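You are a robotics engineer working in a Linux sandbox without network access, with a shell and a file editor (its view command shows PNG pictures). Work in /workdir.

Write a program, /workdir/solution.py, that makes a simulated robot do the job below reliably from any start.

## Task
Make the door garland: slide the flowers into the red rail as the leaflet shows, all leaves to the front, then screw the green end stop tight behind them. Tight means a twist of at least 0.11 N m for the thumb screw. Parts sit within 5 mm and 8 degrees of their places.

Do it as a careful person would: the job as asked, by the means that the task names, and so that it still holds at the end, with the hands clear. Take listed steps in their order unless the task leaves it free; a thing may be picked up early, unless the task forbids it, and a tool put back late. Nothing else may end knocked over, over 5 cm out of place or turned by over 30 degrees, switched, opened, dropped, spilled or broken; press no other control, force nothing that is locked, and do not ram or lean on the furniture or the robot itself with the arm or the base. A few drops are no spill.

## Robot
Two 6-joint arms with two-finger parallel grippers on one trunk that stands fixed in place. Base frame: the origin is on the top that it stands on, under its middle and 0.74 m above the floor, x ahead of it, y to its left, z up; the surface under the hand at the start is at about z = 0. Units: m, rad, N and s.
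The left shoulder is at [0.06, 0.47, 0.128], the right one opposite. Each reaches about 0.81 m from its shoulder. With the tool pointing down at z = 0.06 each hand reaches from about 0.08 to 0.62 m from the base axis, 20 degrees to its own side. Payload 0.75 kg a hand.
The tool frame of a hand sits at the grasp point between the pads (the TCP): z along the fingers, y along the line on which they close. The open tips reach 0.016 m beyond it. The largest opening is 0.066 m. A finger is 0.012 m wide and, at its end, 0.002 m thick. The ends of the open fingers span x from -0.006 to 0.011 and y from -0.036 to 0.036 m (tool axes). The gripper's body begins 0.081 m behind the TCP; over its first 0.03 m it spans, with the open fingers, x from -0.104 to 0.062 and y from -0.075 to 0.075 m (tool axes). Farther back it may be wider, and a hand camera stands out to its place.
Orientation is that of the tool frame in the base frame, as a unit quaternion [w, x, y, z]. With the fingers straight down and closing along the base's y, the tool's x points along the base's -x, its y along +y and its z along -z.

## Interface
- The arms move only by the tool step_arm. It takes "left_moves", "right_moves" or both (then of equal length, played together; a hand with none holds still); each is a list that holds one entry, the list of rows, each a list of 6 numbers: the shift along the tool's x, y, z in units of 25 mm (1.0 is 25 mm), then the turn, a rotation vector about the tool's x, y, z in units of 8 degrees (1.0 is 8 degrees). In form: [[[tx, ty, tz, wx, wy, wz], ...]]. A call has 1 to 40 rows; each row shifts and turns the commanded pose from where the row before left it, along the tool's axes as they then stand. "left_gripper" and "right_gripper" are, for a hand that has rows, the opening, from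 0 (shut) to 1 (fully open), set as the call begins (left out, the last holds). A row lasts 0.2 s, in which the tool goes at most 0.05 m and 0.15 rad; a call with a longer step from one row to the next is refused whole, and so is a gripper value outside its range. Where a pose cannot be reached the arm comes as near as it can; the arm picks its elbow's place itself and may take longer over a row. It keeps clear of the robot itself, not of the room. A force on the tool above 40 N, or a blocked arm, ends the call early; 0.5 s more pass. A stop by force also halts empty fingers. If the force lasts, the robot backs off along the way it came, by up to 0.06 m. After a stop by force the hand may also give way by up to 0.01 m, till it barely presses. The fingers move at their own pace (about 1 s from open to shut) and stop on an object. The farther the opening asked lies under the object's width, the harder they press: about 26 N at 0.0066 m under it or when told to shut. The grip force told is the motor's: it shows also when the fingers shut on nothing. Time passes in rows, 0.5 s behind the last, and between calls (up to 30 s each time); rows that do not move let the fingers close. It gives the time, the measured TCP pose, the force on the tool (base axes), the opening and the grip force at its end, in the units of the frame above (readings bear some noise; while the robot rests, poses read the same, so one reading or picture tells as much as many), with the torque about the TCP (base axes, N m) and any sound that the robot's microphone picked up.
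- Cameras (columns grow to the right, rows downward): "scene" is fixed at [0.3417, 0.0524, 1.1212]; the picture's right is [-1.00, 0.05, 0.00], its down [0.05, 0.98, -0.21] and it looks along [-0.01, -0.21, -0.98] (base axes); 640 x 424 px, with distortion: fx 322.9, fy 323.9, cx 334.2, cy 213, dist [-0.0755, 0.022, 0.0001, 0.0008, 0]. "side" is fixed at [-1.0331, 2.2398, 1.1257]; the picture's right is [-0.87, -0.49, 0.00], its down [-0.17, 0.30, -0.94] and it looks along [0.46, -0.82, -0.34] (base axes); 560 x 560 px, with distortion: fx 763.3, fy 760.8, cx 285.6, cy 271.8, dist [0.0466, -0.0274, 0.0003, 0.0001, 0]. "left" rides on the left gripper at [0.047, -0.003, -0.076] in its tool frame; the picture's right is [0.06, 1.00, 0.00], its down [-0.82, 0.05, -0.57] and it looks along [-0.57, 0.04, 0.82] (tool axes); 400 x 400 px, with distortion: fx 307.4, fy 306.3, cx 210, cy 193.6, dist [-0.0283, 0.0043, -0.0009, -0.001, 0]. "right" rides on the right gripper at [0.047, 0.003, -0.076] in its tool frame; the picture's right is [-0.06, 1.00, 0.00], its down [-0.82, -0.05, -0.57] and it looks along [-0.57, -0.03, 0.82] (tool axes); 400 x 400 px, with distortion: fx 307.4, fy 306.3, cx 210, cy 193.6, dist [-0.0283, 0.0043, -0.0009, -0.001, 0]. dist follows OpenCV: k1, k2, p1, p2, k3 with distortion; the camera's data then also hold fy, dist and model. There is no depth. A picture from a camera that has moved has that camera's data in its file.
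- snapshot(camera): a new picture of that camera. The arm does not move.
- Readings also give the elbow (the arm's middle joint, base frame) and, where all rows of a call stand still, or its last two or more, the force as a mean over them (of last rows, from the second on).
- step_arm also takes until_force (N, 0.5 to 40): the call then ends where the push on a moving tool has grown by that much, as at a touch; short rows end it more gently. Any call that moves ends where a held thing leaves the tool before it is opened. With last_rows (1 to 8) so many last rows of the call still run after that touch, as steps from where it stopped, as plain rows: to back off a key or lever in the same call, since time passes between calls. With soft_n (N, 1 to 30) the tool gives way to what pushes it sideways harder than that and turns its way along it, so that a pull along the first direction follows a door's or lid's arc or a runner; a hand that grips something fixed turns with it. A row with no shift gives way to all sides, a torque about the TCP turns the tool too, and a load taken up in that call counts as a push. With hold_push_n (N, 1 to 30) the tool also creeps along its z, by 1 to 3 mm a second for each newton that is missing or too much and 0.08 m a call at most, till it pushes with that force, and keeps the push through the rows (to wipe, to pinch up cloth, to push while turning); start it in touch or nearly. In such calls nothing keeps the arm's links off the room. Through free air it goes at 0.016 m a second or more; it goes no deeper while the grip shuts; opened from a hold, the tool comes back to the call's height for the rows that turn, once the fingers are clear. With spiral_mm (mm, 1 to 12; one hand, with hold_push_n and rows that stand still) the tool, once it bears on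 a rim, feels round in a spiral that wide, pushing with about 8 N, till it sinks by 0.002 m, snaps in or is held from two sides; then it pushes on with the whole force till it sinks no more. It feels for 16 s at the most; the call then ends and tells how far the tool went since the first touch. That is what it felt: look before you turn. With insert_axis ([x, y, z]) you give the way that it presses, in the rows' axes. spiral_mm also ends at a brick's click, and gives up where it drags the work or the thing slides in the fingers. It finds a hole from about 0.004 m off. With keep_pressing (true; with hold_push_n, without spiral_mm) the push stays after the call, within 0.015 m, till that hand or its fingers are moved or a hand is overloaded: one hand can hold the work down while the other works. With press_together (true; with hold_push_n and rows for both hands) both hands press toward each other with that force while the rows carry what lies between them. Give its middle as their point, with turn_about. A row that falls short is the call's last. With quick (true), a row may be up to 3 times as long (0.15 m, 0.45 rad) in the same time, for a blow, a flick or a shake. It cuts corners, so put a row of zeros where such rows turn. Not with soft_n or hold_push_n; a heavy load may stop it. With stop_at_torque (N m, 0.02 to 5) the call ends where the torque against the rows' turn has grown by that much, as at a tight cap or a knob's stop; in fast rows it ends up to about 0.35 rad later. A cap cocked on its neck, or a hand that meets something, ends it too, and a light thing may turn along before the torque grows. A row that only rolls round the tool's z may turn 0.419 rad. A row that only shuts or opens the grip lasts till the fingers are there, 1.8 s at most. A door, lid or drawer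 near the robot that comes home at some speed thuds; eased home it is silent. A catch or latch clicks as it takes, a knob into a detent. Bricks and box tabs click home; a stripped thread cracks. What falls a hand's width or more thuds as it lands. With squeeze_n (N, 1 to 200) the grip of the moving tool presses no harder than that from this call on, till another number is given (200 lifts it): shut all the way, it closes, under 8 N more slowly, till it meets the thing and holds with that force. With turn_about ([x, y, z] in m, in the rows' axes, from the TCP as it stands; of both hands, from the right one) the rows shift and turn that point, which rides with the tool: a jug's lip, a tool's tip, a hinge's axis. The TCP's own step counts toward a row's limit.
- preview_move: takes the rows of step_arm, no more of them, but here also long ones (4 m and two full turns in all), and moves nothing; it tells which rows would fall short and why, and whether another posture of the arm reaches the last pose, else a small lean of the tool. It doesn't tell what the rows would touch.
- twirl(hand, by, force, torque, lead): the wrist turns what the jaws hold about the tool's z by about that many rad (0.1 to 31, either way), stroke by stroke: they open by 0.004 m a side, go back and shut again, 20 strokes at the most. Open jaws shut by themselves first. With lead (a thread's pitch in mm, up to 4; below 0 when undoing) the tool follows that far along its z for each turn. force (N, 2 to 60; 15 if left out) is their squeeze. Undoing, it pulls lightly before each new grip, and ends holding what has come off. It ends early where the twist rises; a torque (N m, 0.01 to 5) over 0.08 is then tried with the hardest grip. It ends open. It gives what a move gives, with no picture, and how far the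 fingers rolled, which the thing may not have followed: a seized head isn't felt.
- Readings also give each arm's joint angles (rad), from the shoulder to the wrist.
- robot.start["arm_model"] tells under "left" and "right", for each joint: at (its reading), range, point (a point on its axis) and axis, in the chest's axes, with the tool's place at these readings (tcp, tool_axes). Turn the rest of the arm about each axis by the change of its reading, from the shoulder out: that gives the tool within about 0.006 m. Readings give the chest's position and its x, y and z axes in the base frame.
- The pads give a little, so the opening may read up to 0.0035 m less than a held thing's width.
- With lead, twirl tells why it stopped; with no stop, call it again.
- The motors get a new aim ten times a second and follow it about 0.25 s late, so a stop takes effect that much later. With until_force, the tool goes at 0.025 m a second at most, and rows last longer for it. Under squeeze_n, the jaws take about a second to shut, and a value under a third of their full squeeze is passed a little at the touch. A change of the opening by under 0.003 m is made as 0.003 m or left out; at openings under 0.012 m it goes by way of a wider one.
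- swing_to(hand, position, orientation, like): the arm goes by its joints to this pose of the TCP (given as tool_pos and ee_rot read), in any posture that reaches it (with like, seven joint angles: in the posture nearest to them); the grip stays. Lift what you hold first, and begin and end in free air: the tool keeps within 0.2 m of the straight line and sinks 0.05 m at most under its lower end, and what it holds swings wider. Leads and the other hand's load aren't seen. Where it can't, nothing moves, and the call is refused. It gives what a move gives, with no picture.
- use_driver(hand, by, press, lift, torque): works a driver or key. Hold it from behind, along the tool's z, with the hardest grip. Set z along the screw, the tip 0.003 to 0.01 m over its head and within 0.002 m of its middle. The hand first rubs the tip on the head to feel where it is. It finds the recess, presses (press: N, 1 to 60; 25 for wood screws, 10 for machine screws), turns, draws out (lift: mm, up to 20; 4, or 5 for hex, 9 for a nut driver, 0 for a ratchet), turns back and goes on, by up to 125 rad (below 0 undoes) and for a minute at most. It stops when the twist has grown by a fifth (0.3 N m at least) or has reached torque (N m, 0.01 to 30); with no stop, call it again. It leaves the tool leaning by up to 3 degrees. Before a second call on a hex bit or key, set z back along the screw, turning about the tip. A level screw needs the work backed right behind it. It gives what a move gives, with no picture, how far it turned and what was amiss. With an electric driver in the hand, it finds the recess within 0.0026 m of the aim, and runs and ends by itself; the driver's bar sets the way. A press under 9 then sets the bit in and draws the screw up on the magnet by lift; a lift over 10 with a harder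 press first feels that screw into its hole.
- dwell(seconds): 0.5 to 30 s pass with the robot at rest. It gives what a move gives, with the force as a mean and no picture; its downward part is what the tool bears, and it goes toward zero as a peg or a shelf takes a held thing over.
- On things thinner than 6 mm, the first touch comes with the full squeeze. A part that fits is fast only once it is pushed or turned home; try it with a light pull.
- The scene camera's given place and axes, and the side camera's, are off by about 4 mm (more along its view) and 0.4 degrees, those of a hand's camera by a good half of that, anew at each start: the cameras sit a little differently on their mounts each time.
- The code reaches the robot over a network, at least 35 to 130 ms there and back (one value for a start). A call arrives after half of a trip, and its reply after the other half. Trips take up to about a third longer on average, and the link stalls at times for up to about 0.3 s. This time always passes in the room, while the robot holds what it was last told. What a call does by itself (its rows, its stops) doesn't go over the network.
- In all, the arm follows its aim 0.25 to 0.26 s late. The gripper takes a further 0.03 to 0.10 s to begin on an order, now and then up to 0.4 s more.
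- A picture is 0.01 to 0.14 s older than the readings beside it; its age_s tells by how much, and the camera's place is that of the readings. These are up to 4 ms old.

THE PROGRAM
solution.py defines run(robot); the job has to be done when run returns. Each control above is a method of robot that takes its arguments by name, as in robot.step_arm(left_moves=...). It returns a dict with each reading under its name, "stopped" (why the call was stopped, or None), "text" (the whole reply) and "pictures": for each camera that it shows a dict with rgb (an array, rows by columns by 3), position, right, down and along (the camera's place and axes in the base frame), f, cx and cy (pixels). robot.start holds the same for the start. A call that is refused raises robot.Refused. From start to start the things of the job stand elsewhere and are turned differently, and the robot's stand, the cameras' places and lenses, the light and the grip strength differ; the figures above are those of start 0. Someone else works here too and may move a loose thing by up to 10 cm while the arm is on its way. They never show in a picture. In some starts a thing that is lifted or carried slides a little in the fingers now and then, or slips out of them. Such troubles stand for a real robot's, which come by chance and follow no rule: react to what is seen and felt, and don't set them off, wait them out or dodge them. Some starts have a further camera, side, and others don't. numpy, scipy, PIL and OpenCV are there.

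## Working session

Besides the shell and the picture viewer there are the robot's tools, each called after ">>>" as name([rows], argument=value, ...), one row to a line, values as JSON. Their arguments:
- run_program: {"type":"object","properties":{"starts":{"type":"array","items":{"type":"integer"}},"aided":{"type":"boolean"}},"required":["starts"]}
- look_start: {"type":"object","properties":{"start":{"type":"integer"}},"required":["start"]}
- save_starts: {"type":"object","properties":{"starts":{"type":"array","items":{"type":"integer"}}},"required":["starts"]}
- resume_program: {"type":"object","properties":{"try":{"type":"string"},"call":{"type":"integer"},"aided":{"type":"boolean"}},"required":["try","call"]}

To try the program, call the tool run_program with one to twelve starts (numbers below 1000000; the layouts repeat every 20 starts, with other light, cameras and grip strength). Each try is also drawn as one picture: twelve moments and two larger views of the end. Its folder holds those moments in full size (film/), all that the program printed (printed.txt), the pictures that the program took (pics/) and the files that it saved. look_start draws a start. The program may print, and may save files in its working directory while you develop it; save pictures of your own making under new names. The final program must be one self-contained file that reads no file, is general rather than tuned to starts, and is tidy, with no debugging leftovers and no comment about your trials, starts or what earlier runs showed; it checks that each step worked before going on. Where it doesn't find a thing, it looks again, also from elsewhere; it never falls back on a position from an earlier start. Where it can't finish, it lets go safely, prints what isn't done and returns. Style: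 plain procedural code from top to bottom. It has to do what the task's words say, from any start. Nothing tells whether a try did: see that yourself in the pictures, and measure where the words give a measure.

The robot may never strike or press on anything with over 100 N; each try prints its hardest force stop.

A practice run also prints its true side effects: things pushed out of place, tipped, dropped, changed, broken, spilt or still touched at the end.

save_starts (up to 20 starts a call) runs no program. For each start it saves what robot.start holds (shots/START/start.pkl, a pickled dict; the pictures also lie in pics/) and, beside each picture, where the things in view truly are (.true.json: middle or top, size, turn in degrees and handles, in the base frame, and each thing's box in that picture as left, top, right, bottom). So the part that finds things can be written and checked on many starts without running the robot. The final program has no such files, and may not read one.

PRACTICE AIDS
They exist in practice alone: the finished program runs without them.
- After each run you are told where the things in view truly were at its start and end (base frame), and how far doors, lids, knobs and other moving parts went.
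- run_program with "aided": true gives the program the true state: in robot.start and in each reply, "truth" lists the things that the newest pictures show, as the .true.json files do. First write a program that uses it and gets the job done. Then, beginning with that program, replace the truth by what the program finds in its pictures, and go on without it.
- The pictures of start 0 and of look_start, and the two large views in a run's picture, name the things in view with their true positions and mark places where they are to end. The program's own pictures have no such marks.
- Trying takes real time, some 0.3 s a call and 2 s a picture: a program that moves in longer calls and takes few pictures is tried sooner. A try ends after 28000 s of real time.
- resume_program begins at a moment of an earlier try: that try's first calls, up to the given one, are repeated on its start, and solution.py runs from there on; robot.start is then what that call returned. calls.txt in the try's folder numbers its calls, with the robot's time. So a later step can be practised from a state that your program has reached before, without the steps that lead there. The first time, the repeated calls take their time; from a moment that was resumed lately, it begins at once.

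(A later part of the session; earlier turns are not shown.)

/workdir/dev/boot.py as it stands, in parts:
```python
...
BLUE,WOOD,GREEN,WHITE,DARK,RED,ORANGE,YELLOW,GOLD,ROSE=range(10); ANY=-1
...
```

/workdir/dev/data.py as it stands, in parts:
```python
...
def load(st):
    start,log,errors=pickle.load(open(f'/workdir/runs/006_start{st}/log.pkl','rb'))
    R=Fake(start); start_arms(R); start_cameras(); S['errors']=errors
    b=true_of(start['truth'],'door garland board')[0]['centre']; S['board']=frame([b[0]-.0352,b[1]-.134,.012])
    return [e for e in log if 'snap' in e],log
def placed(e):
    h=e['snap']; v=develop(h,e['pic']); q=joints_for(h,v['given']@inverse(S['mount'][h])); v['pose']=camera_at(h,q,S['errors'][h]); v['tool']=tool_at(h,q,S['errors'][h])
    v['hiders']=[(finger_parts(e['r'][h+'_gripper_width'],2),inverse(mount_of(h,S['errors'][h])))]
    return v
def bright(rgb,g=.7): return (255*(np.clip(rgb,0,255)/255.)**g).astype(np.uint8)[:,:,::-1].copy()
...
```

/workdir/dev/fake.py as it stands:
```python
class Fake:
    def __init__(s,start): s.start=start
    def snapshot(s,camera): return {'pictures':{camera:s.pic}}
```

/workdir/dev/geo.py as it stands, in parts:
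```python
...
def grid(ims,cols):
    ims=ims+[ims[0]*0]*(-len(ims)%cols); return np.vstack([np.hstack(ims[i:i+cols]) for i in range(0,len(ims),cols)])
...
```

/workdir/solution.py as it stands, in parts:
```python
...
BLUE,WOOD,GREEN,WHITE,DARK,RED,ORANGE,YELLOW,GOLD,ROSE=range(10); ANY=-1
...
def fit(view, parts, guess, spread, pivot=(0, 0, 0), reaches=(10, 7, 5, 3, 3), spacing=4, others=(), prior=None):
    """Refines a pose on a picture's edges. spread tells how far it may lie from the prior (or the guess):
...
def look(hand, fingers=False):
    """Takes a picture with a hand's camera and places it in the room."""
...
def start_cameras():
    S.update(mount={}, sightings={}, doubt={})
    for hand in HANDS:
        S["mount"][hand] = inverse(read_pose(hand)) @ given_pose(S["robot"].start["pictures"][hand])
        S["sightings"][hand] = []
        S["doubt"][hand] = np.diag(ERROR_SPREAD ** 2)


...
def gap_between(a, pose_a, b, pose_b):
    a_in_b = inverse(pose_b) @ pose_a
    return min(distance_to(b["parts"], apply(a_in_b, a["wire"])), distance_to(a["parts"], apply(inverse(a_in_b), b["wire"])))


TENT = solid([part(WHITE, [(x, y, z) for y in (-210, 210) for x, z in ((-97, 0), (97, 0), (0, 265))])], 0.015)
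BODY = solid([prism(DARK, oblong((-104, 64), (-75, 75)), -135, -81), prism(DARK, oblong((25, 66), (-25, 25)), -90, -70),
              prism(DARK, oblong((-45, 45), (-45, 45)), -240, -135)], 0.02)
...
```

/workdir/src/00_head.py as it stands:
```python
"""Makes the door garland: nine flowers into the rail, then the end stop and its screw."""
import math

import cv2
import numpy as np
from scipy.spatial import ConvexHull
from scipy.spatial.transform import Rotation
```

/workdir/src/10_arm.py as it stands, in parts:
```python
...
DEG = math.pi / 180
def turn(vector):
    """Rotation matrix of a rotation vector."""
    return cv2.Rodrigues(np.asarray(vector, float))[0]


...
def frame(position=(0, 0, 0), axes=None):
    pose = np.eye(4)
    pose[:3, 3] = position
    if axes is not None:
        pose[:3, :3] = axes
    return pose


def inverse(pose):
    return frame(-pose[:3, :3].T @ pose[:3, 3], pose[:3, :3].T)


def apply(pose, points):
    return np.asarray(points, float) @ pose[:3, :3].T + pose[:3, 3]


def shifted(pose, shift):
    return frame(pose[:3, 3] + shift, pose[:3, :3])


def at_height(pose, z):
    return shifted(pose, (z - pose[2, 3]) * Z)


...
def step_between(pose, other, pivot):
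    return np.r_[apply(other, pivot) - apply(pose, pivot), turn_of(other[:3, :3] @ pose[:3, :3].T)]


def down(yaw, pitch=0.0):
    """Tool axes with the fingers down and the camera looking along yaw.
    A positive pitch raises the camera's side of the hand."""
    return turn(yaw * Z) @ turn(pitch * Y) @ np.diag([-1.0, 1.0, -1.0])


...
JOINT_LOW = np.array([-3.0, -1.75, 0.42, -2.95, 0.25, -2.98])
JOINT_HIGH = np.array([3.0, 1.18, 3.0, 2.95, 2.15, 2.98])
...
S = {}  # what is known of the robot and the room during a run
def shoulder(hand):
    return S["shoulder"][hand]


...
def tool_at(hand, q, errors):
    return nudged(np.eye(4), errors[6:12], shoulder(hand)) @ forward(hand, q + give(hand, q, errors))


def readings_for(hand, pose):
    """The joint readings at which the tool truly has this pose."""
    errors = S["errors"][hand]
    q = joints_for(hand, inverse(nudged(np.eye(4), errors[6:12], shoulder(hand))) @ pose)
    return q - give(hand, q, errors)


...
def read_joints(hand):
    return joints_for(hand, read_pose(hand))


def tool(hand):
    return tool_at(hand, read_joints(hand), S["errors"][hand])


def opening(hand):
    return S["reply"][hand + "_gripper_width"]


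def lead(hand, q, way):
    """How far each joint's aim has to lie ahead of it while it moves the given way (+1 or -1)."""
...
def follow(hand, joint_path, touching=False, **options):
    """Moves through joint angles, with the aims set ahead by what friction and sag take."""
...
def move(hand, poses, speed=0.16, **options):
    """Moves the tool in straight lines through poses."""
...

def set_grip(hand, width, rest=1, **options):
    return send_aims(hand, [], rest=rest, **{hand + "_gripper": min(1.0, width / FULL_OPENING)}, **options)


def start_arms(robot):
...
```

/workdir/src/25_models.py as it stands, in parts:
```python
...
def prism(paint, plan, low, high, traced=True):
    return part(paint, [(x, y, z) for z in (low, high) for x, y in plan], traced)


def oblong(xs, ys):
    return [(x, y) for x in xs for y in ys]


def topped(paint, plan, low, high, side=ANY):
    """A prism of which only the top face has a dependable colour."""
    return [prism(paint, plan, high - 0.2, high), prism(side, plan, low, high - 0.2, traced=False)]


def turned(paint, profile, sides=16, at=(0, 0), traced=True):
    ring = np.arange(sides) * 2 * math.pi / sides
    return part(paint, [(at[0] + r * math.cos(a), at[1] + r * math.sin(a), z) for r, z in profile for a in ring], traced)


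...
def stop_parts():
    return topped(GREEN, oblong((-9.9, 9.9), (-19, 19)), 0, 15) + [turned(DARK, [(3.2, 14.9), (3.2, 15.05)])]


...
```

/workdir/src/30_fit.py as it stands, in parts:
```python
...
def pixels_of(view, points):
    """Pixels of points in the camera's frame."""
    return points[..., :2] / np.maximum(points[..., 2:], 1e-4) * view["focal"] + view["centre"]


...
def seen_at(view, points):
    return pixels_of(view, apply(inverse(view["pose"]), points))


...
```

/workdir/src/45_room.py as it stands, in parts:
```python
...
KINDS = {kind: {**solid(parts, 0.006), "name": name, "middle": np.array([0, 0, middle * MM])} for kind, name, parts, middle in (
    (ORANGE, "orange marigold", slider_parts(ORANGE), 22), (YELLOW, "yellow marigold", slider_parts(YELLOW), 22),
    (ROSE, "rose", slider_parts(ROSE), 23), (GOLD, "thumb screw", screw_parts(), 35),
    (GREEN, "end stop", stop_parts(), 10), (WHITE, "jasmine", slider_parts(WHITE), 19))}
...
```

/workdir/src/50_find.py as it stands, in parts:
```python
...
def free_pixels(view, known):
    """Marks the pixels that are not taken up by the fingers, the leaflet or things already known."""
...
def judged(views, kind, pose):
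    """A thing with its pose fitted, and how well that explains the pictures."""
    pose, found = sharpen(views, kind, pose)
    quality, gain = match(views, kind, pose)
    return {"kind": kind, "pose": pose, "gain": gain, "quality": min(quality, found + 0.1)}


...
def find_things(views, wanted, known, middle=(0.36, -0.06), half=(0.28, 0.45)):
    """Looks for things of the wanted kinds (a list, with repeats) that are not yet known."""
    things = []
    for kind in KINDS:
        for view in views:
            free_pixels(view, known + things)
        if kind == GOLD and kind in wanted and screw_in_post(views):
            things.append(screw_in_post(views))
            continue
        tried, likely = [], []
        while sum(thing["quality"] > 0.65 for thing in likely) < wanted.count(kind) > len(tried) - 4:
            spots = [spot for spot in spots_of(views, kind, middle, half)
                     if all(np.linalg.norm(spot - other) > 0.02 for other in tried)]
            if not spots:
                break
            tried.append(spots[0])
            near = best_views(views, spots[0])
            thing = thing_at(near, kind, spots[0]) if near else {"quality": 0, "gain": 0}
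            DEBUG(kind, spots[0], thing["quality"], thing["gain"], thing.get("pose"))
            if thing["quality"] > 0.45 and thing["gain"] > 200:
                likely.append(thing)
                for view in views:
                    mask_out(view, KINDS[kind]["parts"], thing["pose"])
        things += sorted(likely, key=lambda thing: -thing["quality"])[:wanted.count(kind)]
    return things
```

```bash
cd /workdir && python - <<'EOF'
p='src/25_models.py'; s=open(p).read()
s=s.replace('return topped(GREEN, oblong((-9.9, 9.9), (-19, 19)), 0, 15) + [turned(DARK, [(3.2, 14.9), (3.2, 15.05)])]','return [prism(GREEN, oblong((-9.9, 9.9), (-19, 19)), 0, 15), turned(DARK, [(3.2, 14.9), (3.2, 15.05)])]'); open(p,'w').write(s)
p='src/50_find.py'; s=open(p).read()
s=s.replace('key=lambda thing: -thing["quality"])[:wanted','key=lambda thing: -thing["quality"] * thing["gain"])[:wanted')
s=s.replace('while sum(thing["quality"] > 0.65 for thing in likely)','while sum(thing["quality"] > 0.65 and thing["gain"] > 1300 for thing in likely)')
open(p,'w').write(s)
EOF
time python dev/f2.py
```

```text
20 2s 11 6:1.0/0/-0 6:0.6/0/-0 7:0.7/0/0 7:1.1/0/-1 9:0.4/0/0 8:1.2/-1(t90) 2:0.6/0/-0 3:0.3/0/-1 3:0.5/0/0 3:0.1/2(t75) 3:0.2/0/-1
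       8:0.7,1319
21 2s 11 6:0.9/0/-1 6:1.8/-1(t137) 7:0.8/0/-0 7:0.3/0/0 9:1.6/0/0 8:0.8/0(t0) 2:0.6/0/0 3:0.7/0/-3 3:0.4/0/-1 3:0.3/0/-0 3:0.3/0/-1
      
22 2s 11 6:0.8/0/-0 6:0.3/0/-0 7:0.8/0/-0 7:1.6/0/0 9:1.2/0/-0 8:0.7/-0(t90) 2:0.6/0/0 3:0.6/0/-1 3:0.1/0/-1 3:1.5/1/1 3:2.9/-2(t80)
       8:0.66,1441
25 5s 11 6:1.1/-2/-0 6:0.5/0/0 7:0.5/0/-0 7:1.1/2(t21) 9:0.5/0/0 8:1.3/-1(t90) 2:0.6/0/-0 3:0.7/0/1 3:0.2/0/-0 3:1.0/0/0 3:1.4/0/2
       6:0.72,7432 7:0.73,8394 8:0.51,923 8:0.17,81 8:0.07,131 8:0.01,5 8:0.19,53
27 2s 11 6:3.0/-12(t22) 6:0.7/0/0 7:0.4/0/-0 7:0.4/1/0 9:1.4/0/0 8:0.8/0(t0) 2:0.7/0/0 3:0.3/0/0 3:0.2/0/0 3:0.3/1/-1 3:0.7/0/2
       7:0.74,9087
32 2s 11 6:1.0/0/-0 6:0.8/0/0 7:0.6/0/0 7:1.3/0/-0 9:0.7/0/0 8:0.8/-1(t90) 2:0.7/0/-0 3:0.4/0/-0 3:1.0/-2(t180) 3:0.5/0/-1 3:0.8/0/-0
      
36 2s 11 6:1.6/0/-0 6:0.2/0/0 7:1.0/0/-0 7:1.4/-0(t16) 9:0.7/0/0 8:0.8/0(t0) 2:0.6/0/-0 3:0.2/0/0 3:0.8/0/-1 3:1.2/0/5 3:0.5/0/0
      
38 5s 11 6:0.8/0(t16) 6:0.5/0/0 7:0.9/0/0 7:0.3/0/0 9:1.1/0/1 8:0.8/0(t90) 2:0.6/0/0 3:0.7/0/-1 3:1.5/9(t75) 3:2.5/-3(t77) 3:0.9/1(t104)
       3:0.62,2003 3:0.52,1057 3:-0.11,-56 3:0.1,30 3:-0.75,-1447
39 2s 11 6:1.6/0/-0 6:0.2/0/-0 7:1.2/0(t163) 7:1.5/0/-0 9:0.2/0/0 8:0.8/0(t0) 2:0.8/0/-0 3:1.1/0/1 3:0.5/0/-1 3:1.3/0/3 3:0.2/0/-0
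      
real	0m26.709s
user	0m26.908s
sys	0m0.200s
```

```bash
cd /workdir
sed -i '/DEBUG(kind, spots/d' src/50_find.py
python - <<'EOF'
p='/workdir/src/10_arm.py'; s=open(p).read()
s=s.replace('''def set_grip(hand''','''def settle(hand, pose, point=(0, 0, 0), within=0.0004, tries=5):
    """Corrects in small steps till a point of the tool is in place. The shoulder and the elbow stick the most,
    so they are not turned back where the wrist can make up for them."""
    scale = np.array([1, 1, 0.5, 0.06, 0.06, 0.06])
    for _ in range(tries):
        here, q, way = tool(hand), read_joints(hand), S["way"][hand]
        miss = step_between(here, pose, point) * scale
        if np.linalg.norm(miss[:3]) < within and np.linalg.norm(miss[3:]) < 3 * within:
            break
        slopes = np.column_stack([step_between(here, tool_at(hand, q + 1e-5 * axis, S["errors"][hand]), point) * scale
                                  for axis in np.eye(6)]) / 1e-5
        sticky = way * [0, 1, 1, 0, 0, 0]
        step = lsq_linear(slopes, miss, (np.where(sticky > 0, 0, -1), np.where(sticky < 0, 0, 1)), "bvls").x
        left = miss - slopes @ step
        if np.linalg.norm(left[:3]) > 1.5 * within or np.linalg.norm(left[3:]) > 4 * within:
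            step = np.linalg.solve(slopes, miss)
        if follow(hand, [q + step]):
            break
        stuck = (np.abs(step) > 0.0004) & ((read_joints(hand) - q) * step < 0.3 * step ** 2)
        S["aim"][hand] -= stuck * (0.5 * step + 0.08 * np.sign(step) * (lead(hand, q, 1) - lead(hand, q, -1)))
    return step_between(tool(hand), pose, point)


def set_grip(hand''')
open(p,'w').write(s)
p='/workdir/src/00_head.py'; s=open(p).read()
s=s.replace('from scipy.spatial import ConvexHull','from scipy.optimize import lsq_linear\nfrom scipy.spatial import ConvexHull'); open(p,'w').write(s)
EOF
cat > dev/rec.py <<'EOF'
import pickle
class Rec:
    """records every call"""
    def __init__(s,robot): s.r=robot; s.start=robot.start; s.log=[]; s.Refused=robot.Refused; s.n=0
    def __getattr__(s,name):
        f=getattr(s.r,name)
        def call(**kw):
            out=f(**kw); s.n+=1
            s.log.append(dict(call=name,n=s.n,kw={k:v for k,v in kw.items() if 'moves' not in k},out=dict(out))); return out
        return call
def LOG(tag,**kw): S['robot'].log.append(dict(call='note',tag=tag,**kw))
def SAVE(): pickle.dump((S['robot'].start,S['robot'].log,{k:S[k] for k in('errors','board','leaflet') if k in S}),open('log.pkl','wb'))
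EOF
cat > dev/t_phys.py <<'EOF'
SUR={'right':[(.20,-.28,.26,20,15),(.33,-.40,.26,-10,15),(.45,-.38,.29,150,30),(.42,-.22,.29,170,35),(.40,-.07,.29,180,35),(.17,-.05,.27,180,25),(.16,-.17,.24,90,5),(.29,-.17,.20,100,10)]}
def run(robot):
    start_arms(Rec(robot)); start_cameras()
    try: body(robot)
    finally: SAVE()
def body(robot):
    T0=robot.start['truth']; b=[t for t in T0 if 'board' in t['name']][0]['centre']; S['board']=frame([b[0]-.0352,b[1]-.134,.012])
    lf=[t for t in T0 if 'leaflet' in t['name']][0]; S['leaflet']=LF=frame([*lf['centre'][:2],0],turn((lf['yaw']+90)*DEG*Z))
    h='right'; B=S['board']
    def ok(T):
        q=readings_for(h,T); return (q>JOINT_LOW+.05).all() and (q<JOINT_HIGH-.05).all() and gap_between(BODY,T,TENT,LF)>.02
    move('left',[frame([.2,.36,.26],down(-.5,.2))],speed=.22)
    V=[]
    for x,y,z,yaw,p in SUR[h]:
        move(h,[frame([x,y,z],down(yaw*DEG,p*DEG))],speed=.22); V.append(look(h))
    things=find_things(V,[ORANGE,ORANGE,YELLOW,YELLOW,ROSE,WHITE,WHITE,WHITE,WHITE,GREEN,GOLD],[])
    todo=[t for t in things if t['kind'] not in (GREEN,GOLD) and t['pose'][2,2]>.99 and np.linalg.norm(t['pose'][:3,3]-shoulder(h))<.56]
    todo.sort(key=lambda t:t['kind']==WHITE)
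    n=0
    for t in todo:
        if n==3: break
        k=t['kind']; parts=KINDS[k]['parts']
        for a in (90,-90):
            G=frame([0,0,.0315],down(a*DEG))@frame([-.003,0,0]); T=t['pose']@G
            if ok(T) and ok(shifted(T,.07*Z)): break
        else: continue
        sq=(3,6,10)[n]
        set_grip(h,.066); move(h,[at_height(tool(h),max(.12,tool(h)[2,3])),at_height(T,.12),shifted(T,.045*Z)])
        v=look(h); free_pixels(v,[]); th=judged([v],k,t['pose'])
        if th['quality']<.4: print('moved',k); continue
        T=th['pose']@G; move(h,[shifted(T,.02*Z)]); LOG('pre',miss=settle(h,shifted(T,.015*Z),within=.0008))
        move(h,[shifted(T,.002*Z)],speed=.05); LOG('grasp',miss=settle(h,T),kind=k,pose=th['pose'],T=tool(h))
        set_grip(h,0,rest=8,squeeze_n=sq); print(KINDS[k]['name'],a,sq,'w',opening(h),S['reply'][h+'_finger_force'])
        hold=inverse(tool(h))@th['pose']
        move(h,[at_height(tool(h),.10)],speed=.1); print(' w',opening(h),S['reply'][h+'_finger_force'])
        P=B@frame([0,0,.006]); Tb=P@inverse(hold)
        move(h,[at_height(Tb,.10),shifted(Tb,.02*Z)])
        v=look(h); pose,found,_=fit([v],parts,v['tool']@hold,[.002,.002,.002,.05,.05,.05],KINDS[k]['middle'],(8,5,3,3),3)
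        new=inverse(v['tool'])@pose; LOG('hand',kind=k,pose=pose,found=found,T=v['tool'],hold=hold); print('  hold',np.round(step_between(hold,new,np.zeros(3))*[1e3,1e3,1e3,57,57,57],1),round(found,2))
        hold=new; Tb=P@inverse(hold); pt=hold[:3,3]
        move(h,[shifted(Tb,.012*Z)],speed=.05); LOG('over',miss=settle(h,shifted(Tb,.008*Z),pt)); look(h)
        move(h,[shifted(Tb,.002*Z)],speed=.03); LOG('in',miss=settle(h,shifted(Tb,.001*Z),pt,tries=2))
        set_grip(h,.055,rest=5); look(h)
        r=.014 if k==WHITE else .016
        def pusher(y,p): return B@frame([0,y-r,.028],down(90*DEG,p*DEG))@frame([.0016,0,-.0161])
        move(h,[shifted(tool(h),.03*Z),shifted(pusher(-.012,-20),.03*Z)]); set_grip(h,.004,rest=5)
        move(h,[pusher(-.012,-20)],speed=.05); LOG('behind',miss=settle(h,pusher(-.008,-20),within=.001))
        end=.345-.038*n
        for y in (.05,.2,end-.006):
            move(h,[pusher(y,-20-25*max(0,y-.15)/.2)],speed=.06); LOG('push',miss=step_between(tool(h),pusher(y,-20-25*max(0,y-.15)/.2),np.zeros(3))); look(h)
        p=-20-25*(end-.15)/.2
        LOG('end',miss=settle(h,pusher(end+.001,p),within=.001,tries=3)); look(h)
        move(h,[shifted(pusher(end-.02,p),.01*Z),shifted(pusher(end-.04,p),.06*Z)]); look(h)
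        n+=1
EOF
cat src/*.py dev/rec.py dev/t_phys.py > solution.py; python - <<'EOF'
import json,glob
import numpy as np
for st in range(20):
    f=glob.glob(f'/workdir/shots/{st}/**/*scene*.true.json',recursive=True)[0]; T=json.load(open(f)); T=T if isinstance(T,list) else T.get('things',T)
    b=[t for t in T if 'board' in t['name']][0]['centre']; o=np.array([b[0]-.0352,b[1]-.134])
    print(st,np.round(o,3),[(t['name'].split()[-2][:4],*np.round((np.array(t['centre'][:2])-o)*1000).astype(int).tolist()) for t in T if ('slider' in t['name'] or 'stop' in t['name']) and -125<(t['centre'][0]-o[0])*1000<60 and -60<(t['centre'][1]-o[1])*1000<400])
EOF
```

```text
0 [ 0.318 -0.162] [('jasm', -71, 123)]
1 [ 0.318 -0.162] [('mari', -50, 66)]
2 [ 0.318 -0.162] [('mari', -66, 29)]
3 [ 0.318 -0.162] [('jasm', -120, -27)]
4 [ 0.318 -0.162] [('jasm', -71, 133), ('mari', -96, 2)]
5 [ 0.318 -0.162] [('jasm', -70, 132)]
6 [ 0.318 -0.162] [('mari', -110, -4)]
7 [ 0.318 -0.162] [('mari', -109, 36)]
8 [ 0.318 -0.162] [('jasm', -63, -41), ('jasm', -83, 59)]
9 [ 0.318 -0.162] [('mari', -65, 196), ('jasm', -56, 27)]
10 [ 0.318 -0.162] [('mari', -119, -43), ('mari', -73, 102)]
11 [ 0.318 -0.162] [('jasm', -92, 35)]
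12 [ 0.318 -0.162] [('mari', -87, 105)]
13 [ 0.318 -0.162] [('jasm', -75, -43)]
14 [ 0.318 -0.162] [('mari', -113, 49), ('jasm', -114, -50)]
15 [ 0.318 -0.162] [('mari', -83, 123)]
16 [ 0.318 -0.162] [('jasm', -58, -23)]
17 [ 0.268 -0.162] [('mari', -91, 24)]
18 [ 0.318 -0.162] []
19 [ 0.318 -0.162] []
```

>>> run_program(starts=[39,23,38], aided=true)

```text
start 39: the program ran to its end; ended at 140 s after 98 calls; force stops 0; side effects: none; picture: runs/007_start39/film.png
truly, at the start (base frame, m): marigold slider middle [0.52, -0.326, 0.017], turned 6.0 degrees; jasmine slider middle [0.524, 0.229, 0.016], turned -37.0 degrees; marigold slider middle [0.395, 0.03, 0.029], turned 171.0 degrees; jasmine slider middle [0.409, -0.178, 0.028], turned 139.0 degrees; rose slider middle [0.378, 0.278, 0.029], turned -83.0 degrees; jasmine slider middle [0.376, -0.257, 0.028], turned 92.0 degrees; marigold slider middle [0.174, -0.125, 0.01], turned -16.0 degrees; jasmine slider middle [0.502, 0.291, 0.016], turned 131.0 degrees; marigold slider middle [0.425, -0.061, 0.029], turned -93.0 degrees; end stop middle [0.263, -0.298, 0.02], turned -82.0 degrees; thumb screw middle [0.333, -0.308, 0.04], turned 90.0 degrees; garland rail middle [0.324, 0.012, 0.019], turned -90.0 degrees; door garland board middle [0.353, -0.028, 0.017], turned -90.0 degrees; door garland leaflet middle [0.609, -0.022, 0.133], turned -89.0 degrees
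truly, at the end (base frame, m): marigold slider middle [0.52, -0.326, 0.017], turned 6.0 degrees; jasmine slider middle [0.524, 0.229, 0.016], turned -37.0 degrees; marigold slider middle [0.395, 0.031, 0.029], turned 171.0 degrees; jasmine slider middle [0.318, 0.184, 0.034], turned 90.0 degrees; rose slider middle [0.379, 0.279, 0.029], turned -83.0 degrees; jasmine slider middle [0.318, 0.146, 0.034], turned 90.0 degrees; marigold slider middle [0.174, -0.125, 0.01], turned -16.0 degrees; jasmine slider middle [0.502, 0.291, 0.016], turned 131.0 degrees; marigold slider middle [0.425, -0.06, 0.029], turned -93.0 degrees; end stop middle [0.263, -0.297, 0.02], turned -82.0 degrees; thumb screw middle [0.333, -0.307, 0.04], turned 90.0 degrees; garland rail middle [0.324, 0.013, 0.019], turned -90.0 degrees; door garland board middle [0.353, -0.027, 0.017], turned -90.0 degrees; door garland leaflet middle [0.609, -0.022, 0.133], turned -89.0 degrees; silk kerchief middle [0.362, 0.459, 0.026], its own corners [[0.254, 0.44, 0.064], [0.275, 0.555, 0.0], [0.502, 0.421, 0.001], [0.413, 0.335, 0.036]], 27% lying open; red tape gun middle [0.361, 0.663, 0.029], turned 2.0 degrees
jasmine 90 3 w 0.0283 3.2
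 w 0.0283 3.6
  hold [ 1.2  0.6 -0.4 -0.   0.9 -1. ] 0.83
jasmine 90 6 w 0.0279 7.1
 w 0.0279 7.1
  hold [ 0.5  0.7  0.2  0.1  0.4 -1.1] 0.84

start 23: the program crashed; ended at 0 s after 0 calls; force stops 0; side effects: none; picture: runs/007_start23/film.png
truly, at the start (base frame, m): marigold slider middle [0.196, -0.328, 0.017], turned 172.0 degrees; jasmine slider middle [0.348, 0.245, 0.028], turned -114.0 degrees; marigold slider middle [0.539, -0.3, 0.017], turned 45.0 degrees; jasmine slider middle [0.198, -0.189, 0.014], turned 54.0 degrees; rose slider middle [0.422, 0.182, 0.029], turned -90.0 degrees; jasmine slider middle [0.435, 0.264, 0.028], turned 45.0 degrees; marigold slider middle [0.375, -0.417, 0.017], turned -68.0 degrees; jasmine slider middle [0.396, 0.109, 0.028], turned -132.0 degrees; marigold slider middle [0.418, -0.083, 0.029], turned -74.0 degrees; end stop middle [0.263, -0.298, 0.02], turned -82.0 degrees; thumb screw middle [0.309, -0.313, 0.024], turned 176.0 degrees; silk kerchief middle [0.362, 0.459, 0.026], its own corners [[0.254, 0.44, 0.064], [0.275, 0.555, 0.0], [0.502, 0.421, 0.001], [0.413, 0.335, 0.036]], 27% lying open; red tape gun middle [0.361, 0.663, 0.029], turned 2.0 degrees; door garland board middle [0.353, -0.028, 0.017], turned -90.0 degrees; garland rail middle [0.324, 0.012, 0.019], turned -90.0 degrees
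truly, at the end (base frame, m): marigold slider middle [0.196, -0.328, 0.017], turned 172.0 degrees; jasmine slider middle [0.348, 0.245, 0.028], turned -114.0 degrees; marigold slider middle [0.539, -0.3, 0.017], turned 45.0 degrees; jasmine slider middle [0.198, -0.189, 0.014], turned 54.0 degrees; rose slider middle [0.422, 0.182, 0.029], turned -90.0 degrees; jasmine slider middle [0.435, 0.264, 0.028], turned 45.0 degrees; marigold slider middle [0.375, -0.417, 0.017], turned -68.0 degrees; jasmine slider middle [0.396, 0.109, 0.028], turned -132.0 degrees; marigold slider middle [0.418, -0.083, 0.029], turned -74.0 degrees; end stop middle [0.263, -0.298, 0.02], turned -82.0 degrees; thumb screw middle [0.309, -0.313, 0.024], turned 176.0 degrees; silk kerchief middle [0.362, 0.459, 0.026], its own corners [[0.254, 0.44, 0.064], [0.275, 0.555, 0.0], [0.502, 0.421, 0.001], [0.413, 0.335, 0.036]], 27% lying open; red tape gun middle [0.361, 0.663, 0.029], turned 2.0 degrees; door garland board middle [0.353, -0.028, 0.017], turned -90.0 degrees; garland rail middle [0.324, 0.012, 0.019], turned -90.0 degrees
Traceback (most recent call last):
  File "solution.py", line 1022, in run
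    try: body(robot)
         ~~~~^^^^^^^
  File "solution.py", line 1026, in body
    lf=[t for t in T0 if 'leaflet' in t['name']][0]; S['leaflet']=LF=frame([*lf['centre'][:2],0],turn((lf['yaw']+90)*DEG*Z))
       ~~~~~~~~~~~~~~~~~~~~~~~~~~~~~~~~~~~~~~~~~^^^
IndexError: list index out of range

start 38: the program ran to its end; ended at 90 s after 68 calls; force stops 0; side effects: none; picture: runs/007_start38/film.png
truly, at the start (base frame, m): marigold slider middle [0.188, -0.18, 0.02], turned -103.0 degrees; jasmine slider middle [0.391, 0.319, 0.014], turned 178.0 degrees; marigold slider middle [0.43, 0.011, 0.029], turned -102.0 degrees; jasmine slider middle [0.529, -0.308, 0.016], turned 33.0 degrees; rose slider middle [0.428, 0.135, 0.029], turned 17.0 degrees; jasmine slider middle [0.376, -0.438, 0.016], turned -55.0 degrees; marigold slider middle [0.422, -0.238, 0.029], turned -90.0 degrees; jasmine slider middle [0.507, 0.23, 0.014], turned 83.0 degrees; marigold slider middle [0.422, -0.098, 0.029], turned -90.0 degrees; end stop middle [0.248, -0.28, 0.02], turned 155.0 degrees; thumb screw middle [0.322, -0.259, 0.025], turned -95.0 degrees; garland rail middle [0.324, 0.012, 0.019], turned -90.0 degrees; door garland board middle [0.353, -0.028, 0.017], turned -90.0 degrees; door garland leaflet middle [0.615, -0.019, 0.133], turned -94.0 degrees; silk kerchief middle [0.362, 0.459, 0.026], its own corners [[0.254, 0.44, 0.064], [0.275, 0.555, 0.0], [0.502, 0.421, 0.001], [0.413, 0.335, 0.036]], 27% lying open
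truly, at the end (base frame, m): marigold slider middle [0.188, -0.179, 0.02], turned -102.0 degrees; jasmine slider middle [0.391, 0.319, 0.014], turned 180.0 degrees; marigold slider middle [0.43, 0.012, 0.029], turned -102.0 degrees; jasmine slider middle [0.529, -0.308, 0.016], turned 33.0 degrees; rose slider middle [0.428, 0.136, 0.029], turned 17.0 degrees; jasmine slider middle [0.376, -0.438, 0.016], turned -55.0 degrees; marigold slider middle [0.422, -0.237, 0.029], turned -90.0 degrees; jasmine slider middle [0.507, 0.23, 0.014], turned 83.0 degrees; marigold slider middle [0.285, 0.183, 0.035], turned -90.0 degrees; end stop middle [0.248, -0.279, 0.02], turned 155.0 degrees; thumb screw middle [0.325, -0.258, 0.025], turned -9.0 degrees; garland rail middle [0.324, 0.013, 0.019], turned -90.0 degrees; door garland board middle [0.353, -0.027, 0.017], turned -90.0 degrees; silk kerchief middle [0.362, 0.459, 0.026], its own corners [[0.254, 0.44, 0.064], [0.275, 0.555, 0.0], [0.502, 0.421, 0.001], [0.413, 0.335, 0.036]], 27% lying open; door garland leaflet middle [0.615, -0.019, 0.133], turned -94.0 degrees; red tape gun middle [0.361, 0.663, 0.029], turned 2.0 degrees
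orange marigold 90 3 w 0.0295 0.8
 w 0.0295 0.5
  hold [-0.3  0.   1.1  1.   0.7  0.7] 0.63
```

```bash
cd /workdir && cat > dev/l1.py <<'EOF'
exec(open('/workdir/dev/geo.py').read())
for d in sys.argv[1:]:
    start,log,X_=pickle.load(open(f'/workdir/runs/{d}/log.pkl','rb')); n=0; ims=[]
    for e in log:
        if e['call']=='step_arm': n+=1; r=e['out']
        if e['call']=='note' and 'miss' in e: print(e['tag'],n,np.round(e['miss']*[1e3,1e3,1e3,57,57,57],1),r['right_contact_force']); n=0
    ims=[e['out']['pictures']['right']['rgb'][:,:,::-1] for e in log if e['call']=='snapshot'][8:]
    print(len(ims)); cv2.imwrite(f'v/{d}.png',grid([cv2.resize(i,(300,300)) for i in ims[:10]],5))
EOF
python dev/l1.py 007_start39 007_start38
```

```text
pre 13 [-0.2  0.4  0.1 -0.1  0.1  0.2] [2.8, 2.6, 5.6]
grasp 2 [ 0.  -0.3  0.2 -0.   0.1 -0.2] [3.5, 2.8, 5.3]
over 8 [ 0.2  0.   0.6  0.1 -0.  -0.1] [1.2, -0.5, -7.4]
in 3 [ 0.6  0.1 -0.6 -0.1  0.3 -0.1] [-1.2, -0.1, 3.1]
behind 9 [-0.1 -0.1  0.9 -0.8  0.3 -0.1] [-0.8, 0.2, 4.2]
push 1 [ 0.4 -0.8  0.2  0.1 -0.3 -0.1] [-9.0, -9.2, -0.9]
push 1 [-1.   0.5 -0.5  0.1  0.3  0.2] [-8.3, -12.1, 0.8]
push 1 [ 0.2  0.1  0.9 -0.1  0.1 -0.2] [-10.2, -18.9, 2.1]
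end 3 [-1.2  0.2  0.8  0.2  0.  -0.1] [-6.9, -13.3, 2.0]
pre 7 [ 0.1  0.1  1.4 -0.1 -0.1 -0.4] [0.3, 1.4, 5.5]
grasp 2 [ 0.1 -0.3  0.3  0.1 -0.1  0.2] [2.7, 2.3, 6.1]
over 5 [-0.   0.4  0.   0.  -0.2 -0.2] [2.6, 1.0, 6.5]
in 3 [-0.7  1.   0.7  0.1  0.1  0. ] [-0.9, 1.5, 4.8]
behind 9 [ 0.9 -0.   1.8 -0.5 -0.  -0. ] [-2.0, -2.7, 3.8]
push 1 [ 0.1  0.2 -0.9 -0.2  0.1 -0. ] [-9.1, -10.5, -0.4]
push 1 [ 1.2 -0.6  1.1  0.3  0.2 -0. ] [-10.3, -14.6, -0.5]
push 1 [-0.5  1.   0.1  0.1 -0.1 -0.1] [-10.4, -18.4, 1.3]
end 1 [-0.3  0.4  0.2 -0.1 -0.1 -0. ] [-8.7, -17.3, 3.3]
18
pre 17 [ 0.3  0.6  0.9 -0.5  0.4  0.1] [20.1, 19.3, -0.2]
grasp 6 [ 0.4 -0.   2.   1.2 -1.2 -0. ] [-18.4, -17.8, -1.2]
over 9 [ 0.1 -0.4 -0.6 -0.2 -0.  -0.1] [10.8, 14.2, -2.2]
in 3 [ 1.4 -0.6  1.6  0.2 -0.3 -0.1] [1.7, 2.5, 4.0]
behind 9 [-0.3  0.4  1.8 -0.5  0.  -0.2] [0.9, -1.3, 3.7]
push 1 [-1.1 -3.  -1.9 -0.3  0.4 -0. ] [-8.3, -9.7, -0.8]
push 1 [ 0.8 -0.3  0.7  0.3  0.1 -0. ] [-9.4, -15.9, 0.2]
push 1 [-1.7  1.   1.1 -0.   0.  -0.1] [-10.4, -19.7, 3.4]
end 3 [-0.8 -0.4 -0.3 -0.   0.1 -0.1] [-9.2, -18.2, 1.0]
9
```

View /workdir/v/007_start38.png

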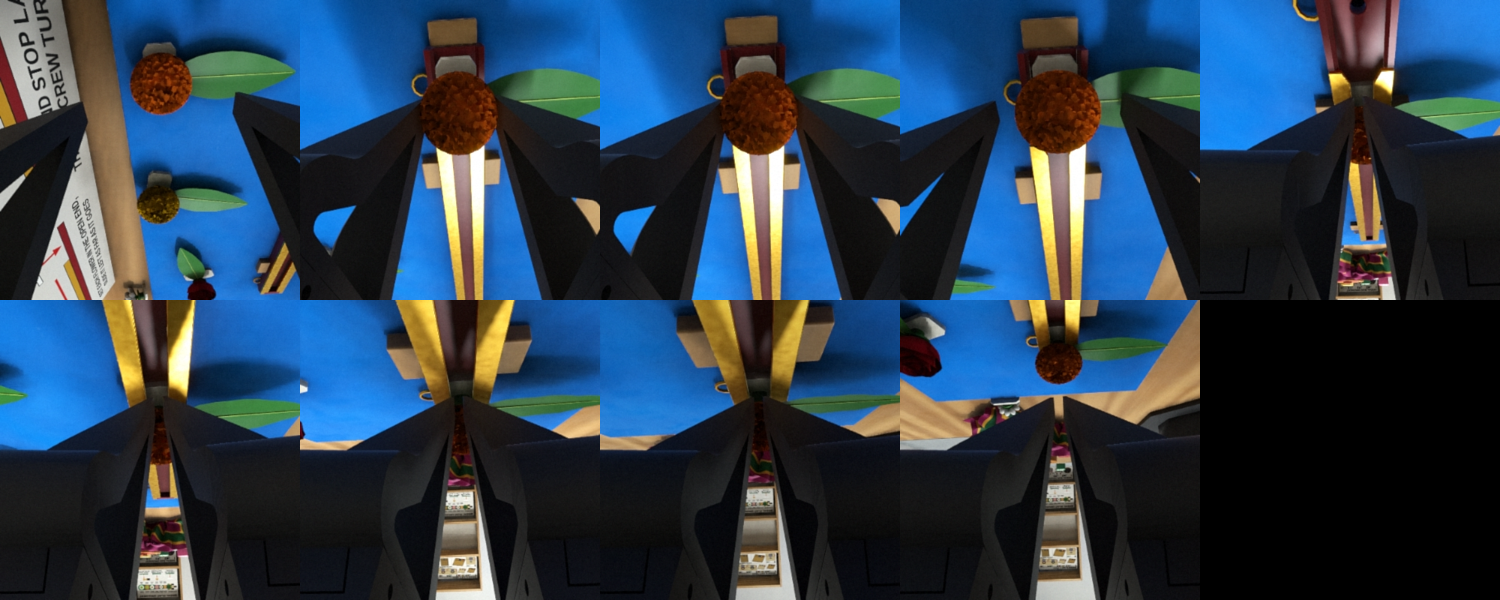

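```bash
cd /workdir
python - <<'EOF'
exec(open('/workdir/dev/data.py').read())
L,log=load(21); ims=[]
for e in L:
    if e['tag']!='survey': continue
    v=placed(e); c=apply(inverse(v['pose']),[0,0,.03]); px=pixels_of(v,c)
    if c[2]>0 and (px>0).all() and (px<400).all():
        im=bright(v['rgb'])
        for r,col in ((.025,(0,255,0)),(.05,(0,255,255))):
            for z in (0,.1):
                for a in np.arange(0,6.28,.15): cv2.circle(im,tuple(seen_at(v,np.array([r*np.cos(a),r*np.sin(a),z])).astype(int).tolist()),1,col,-1)
        ims.append(im)
ims.append(cv2.resize(cv2.imread('start0/pics/000_side.png')[130:430,130:430],(400,400)))
cv2.imwrite('v/m.png',grid(ims[-3:],3)); print(len(ims))
EOF
```

```text
4
```

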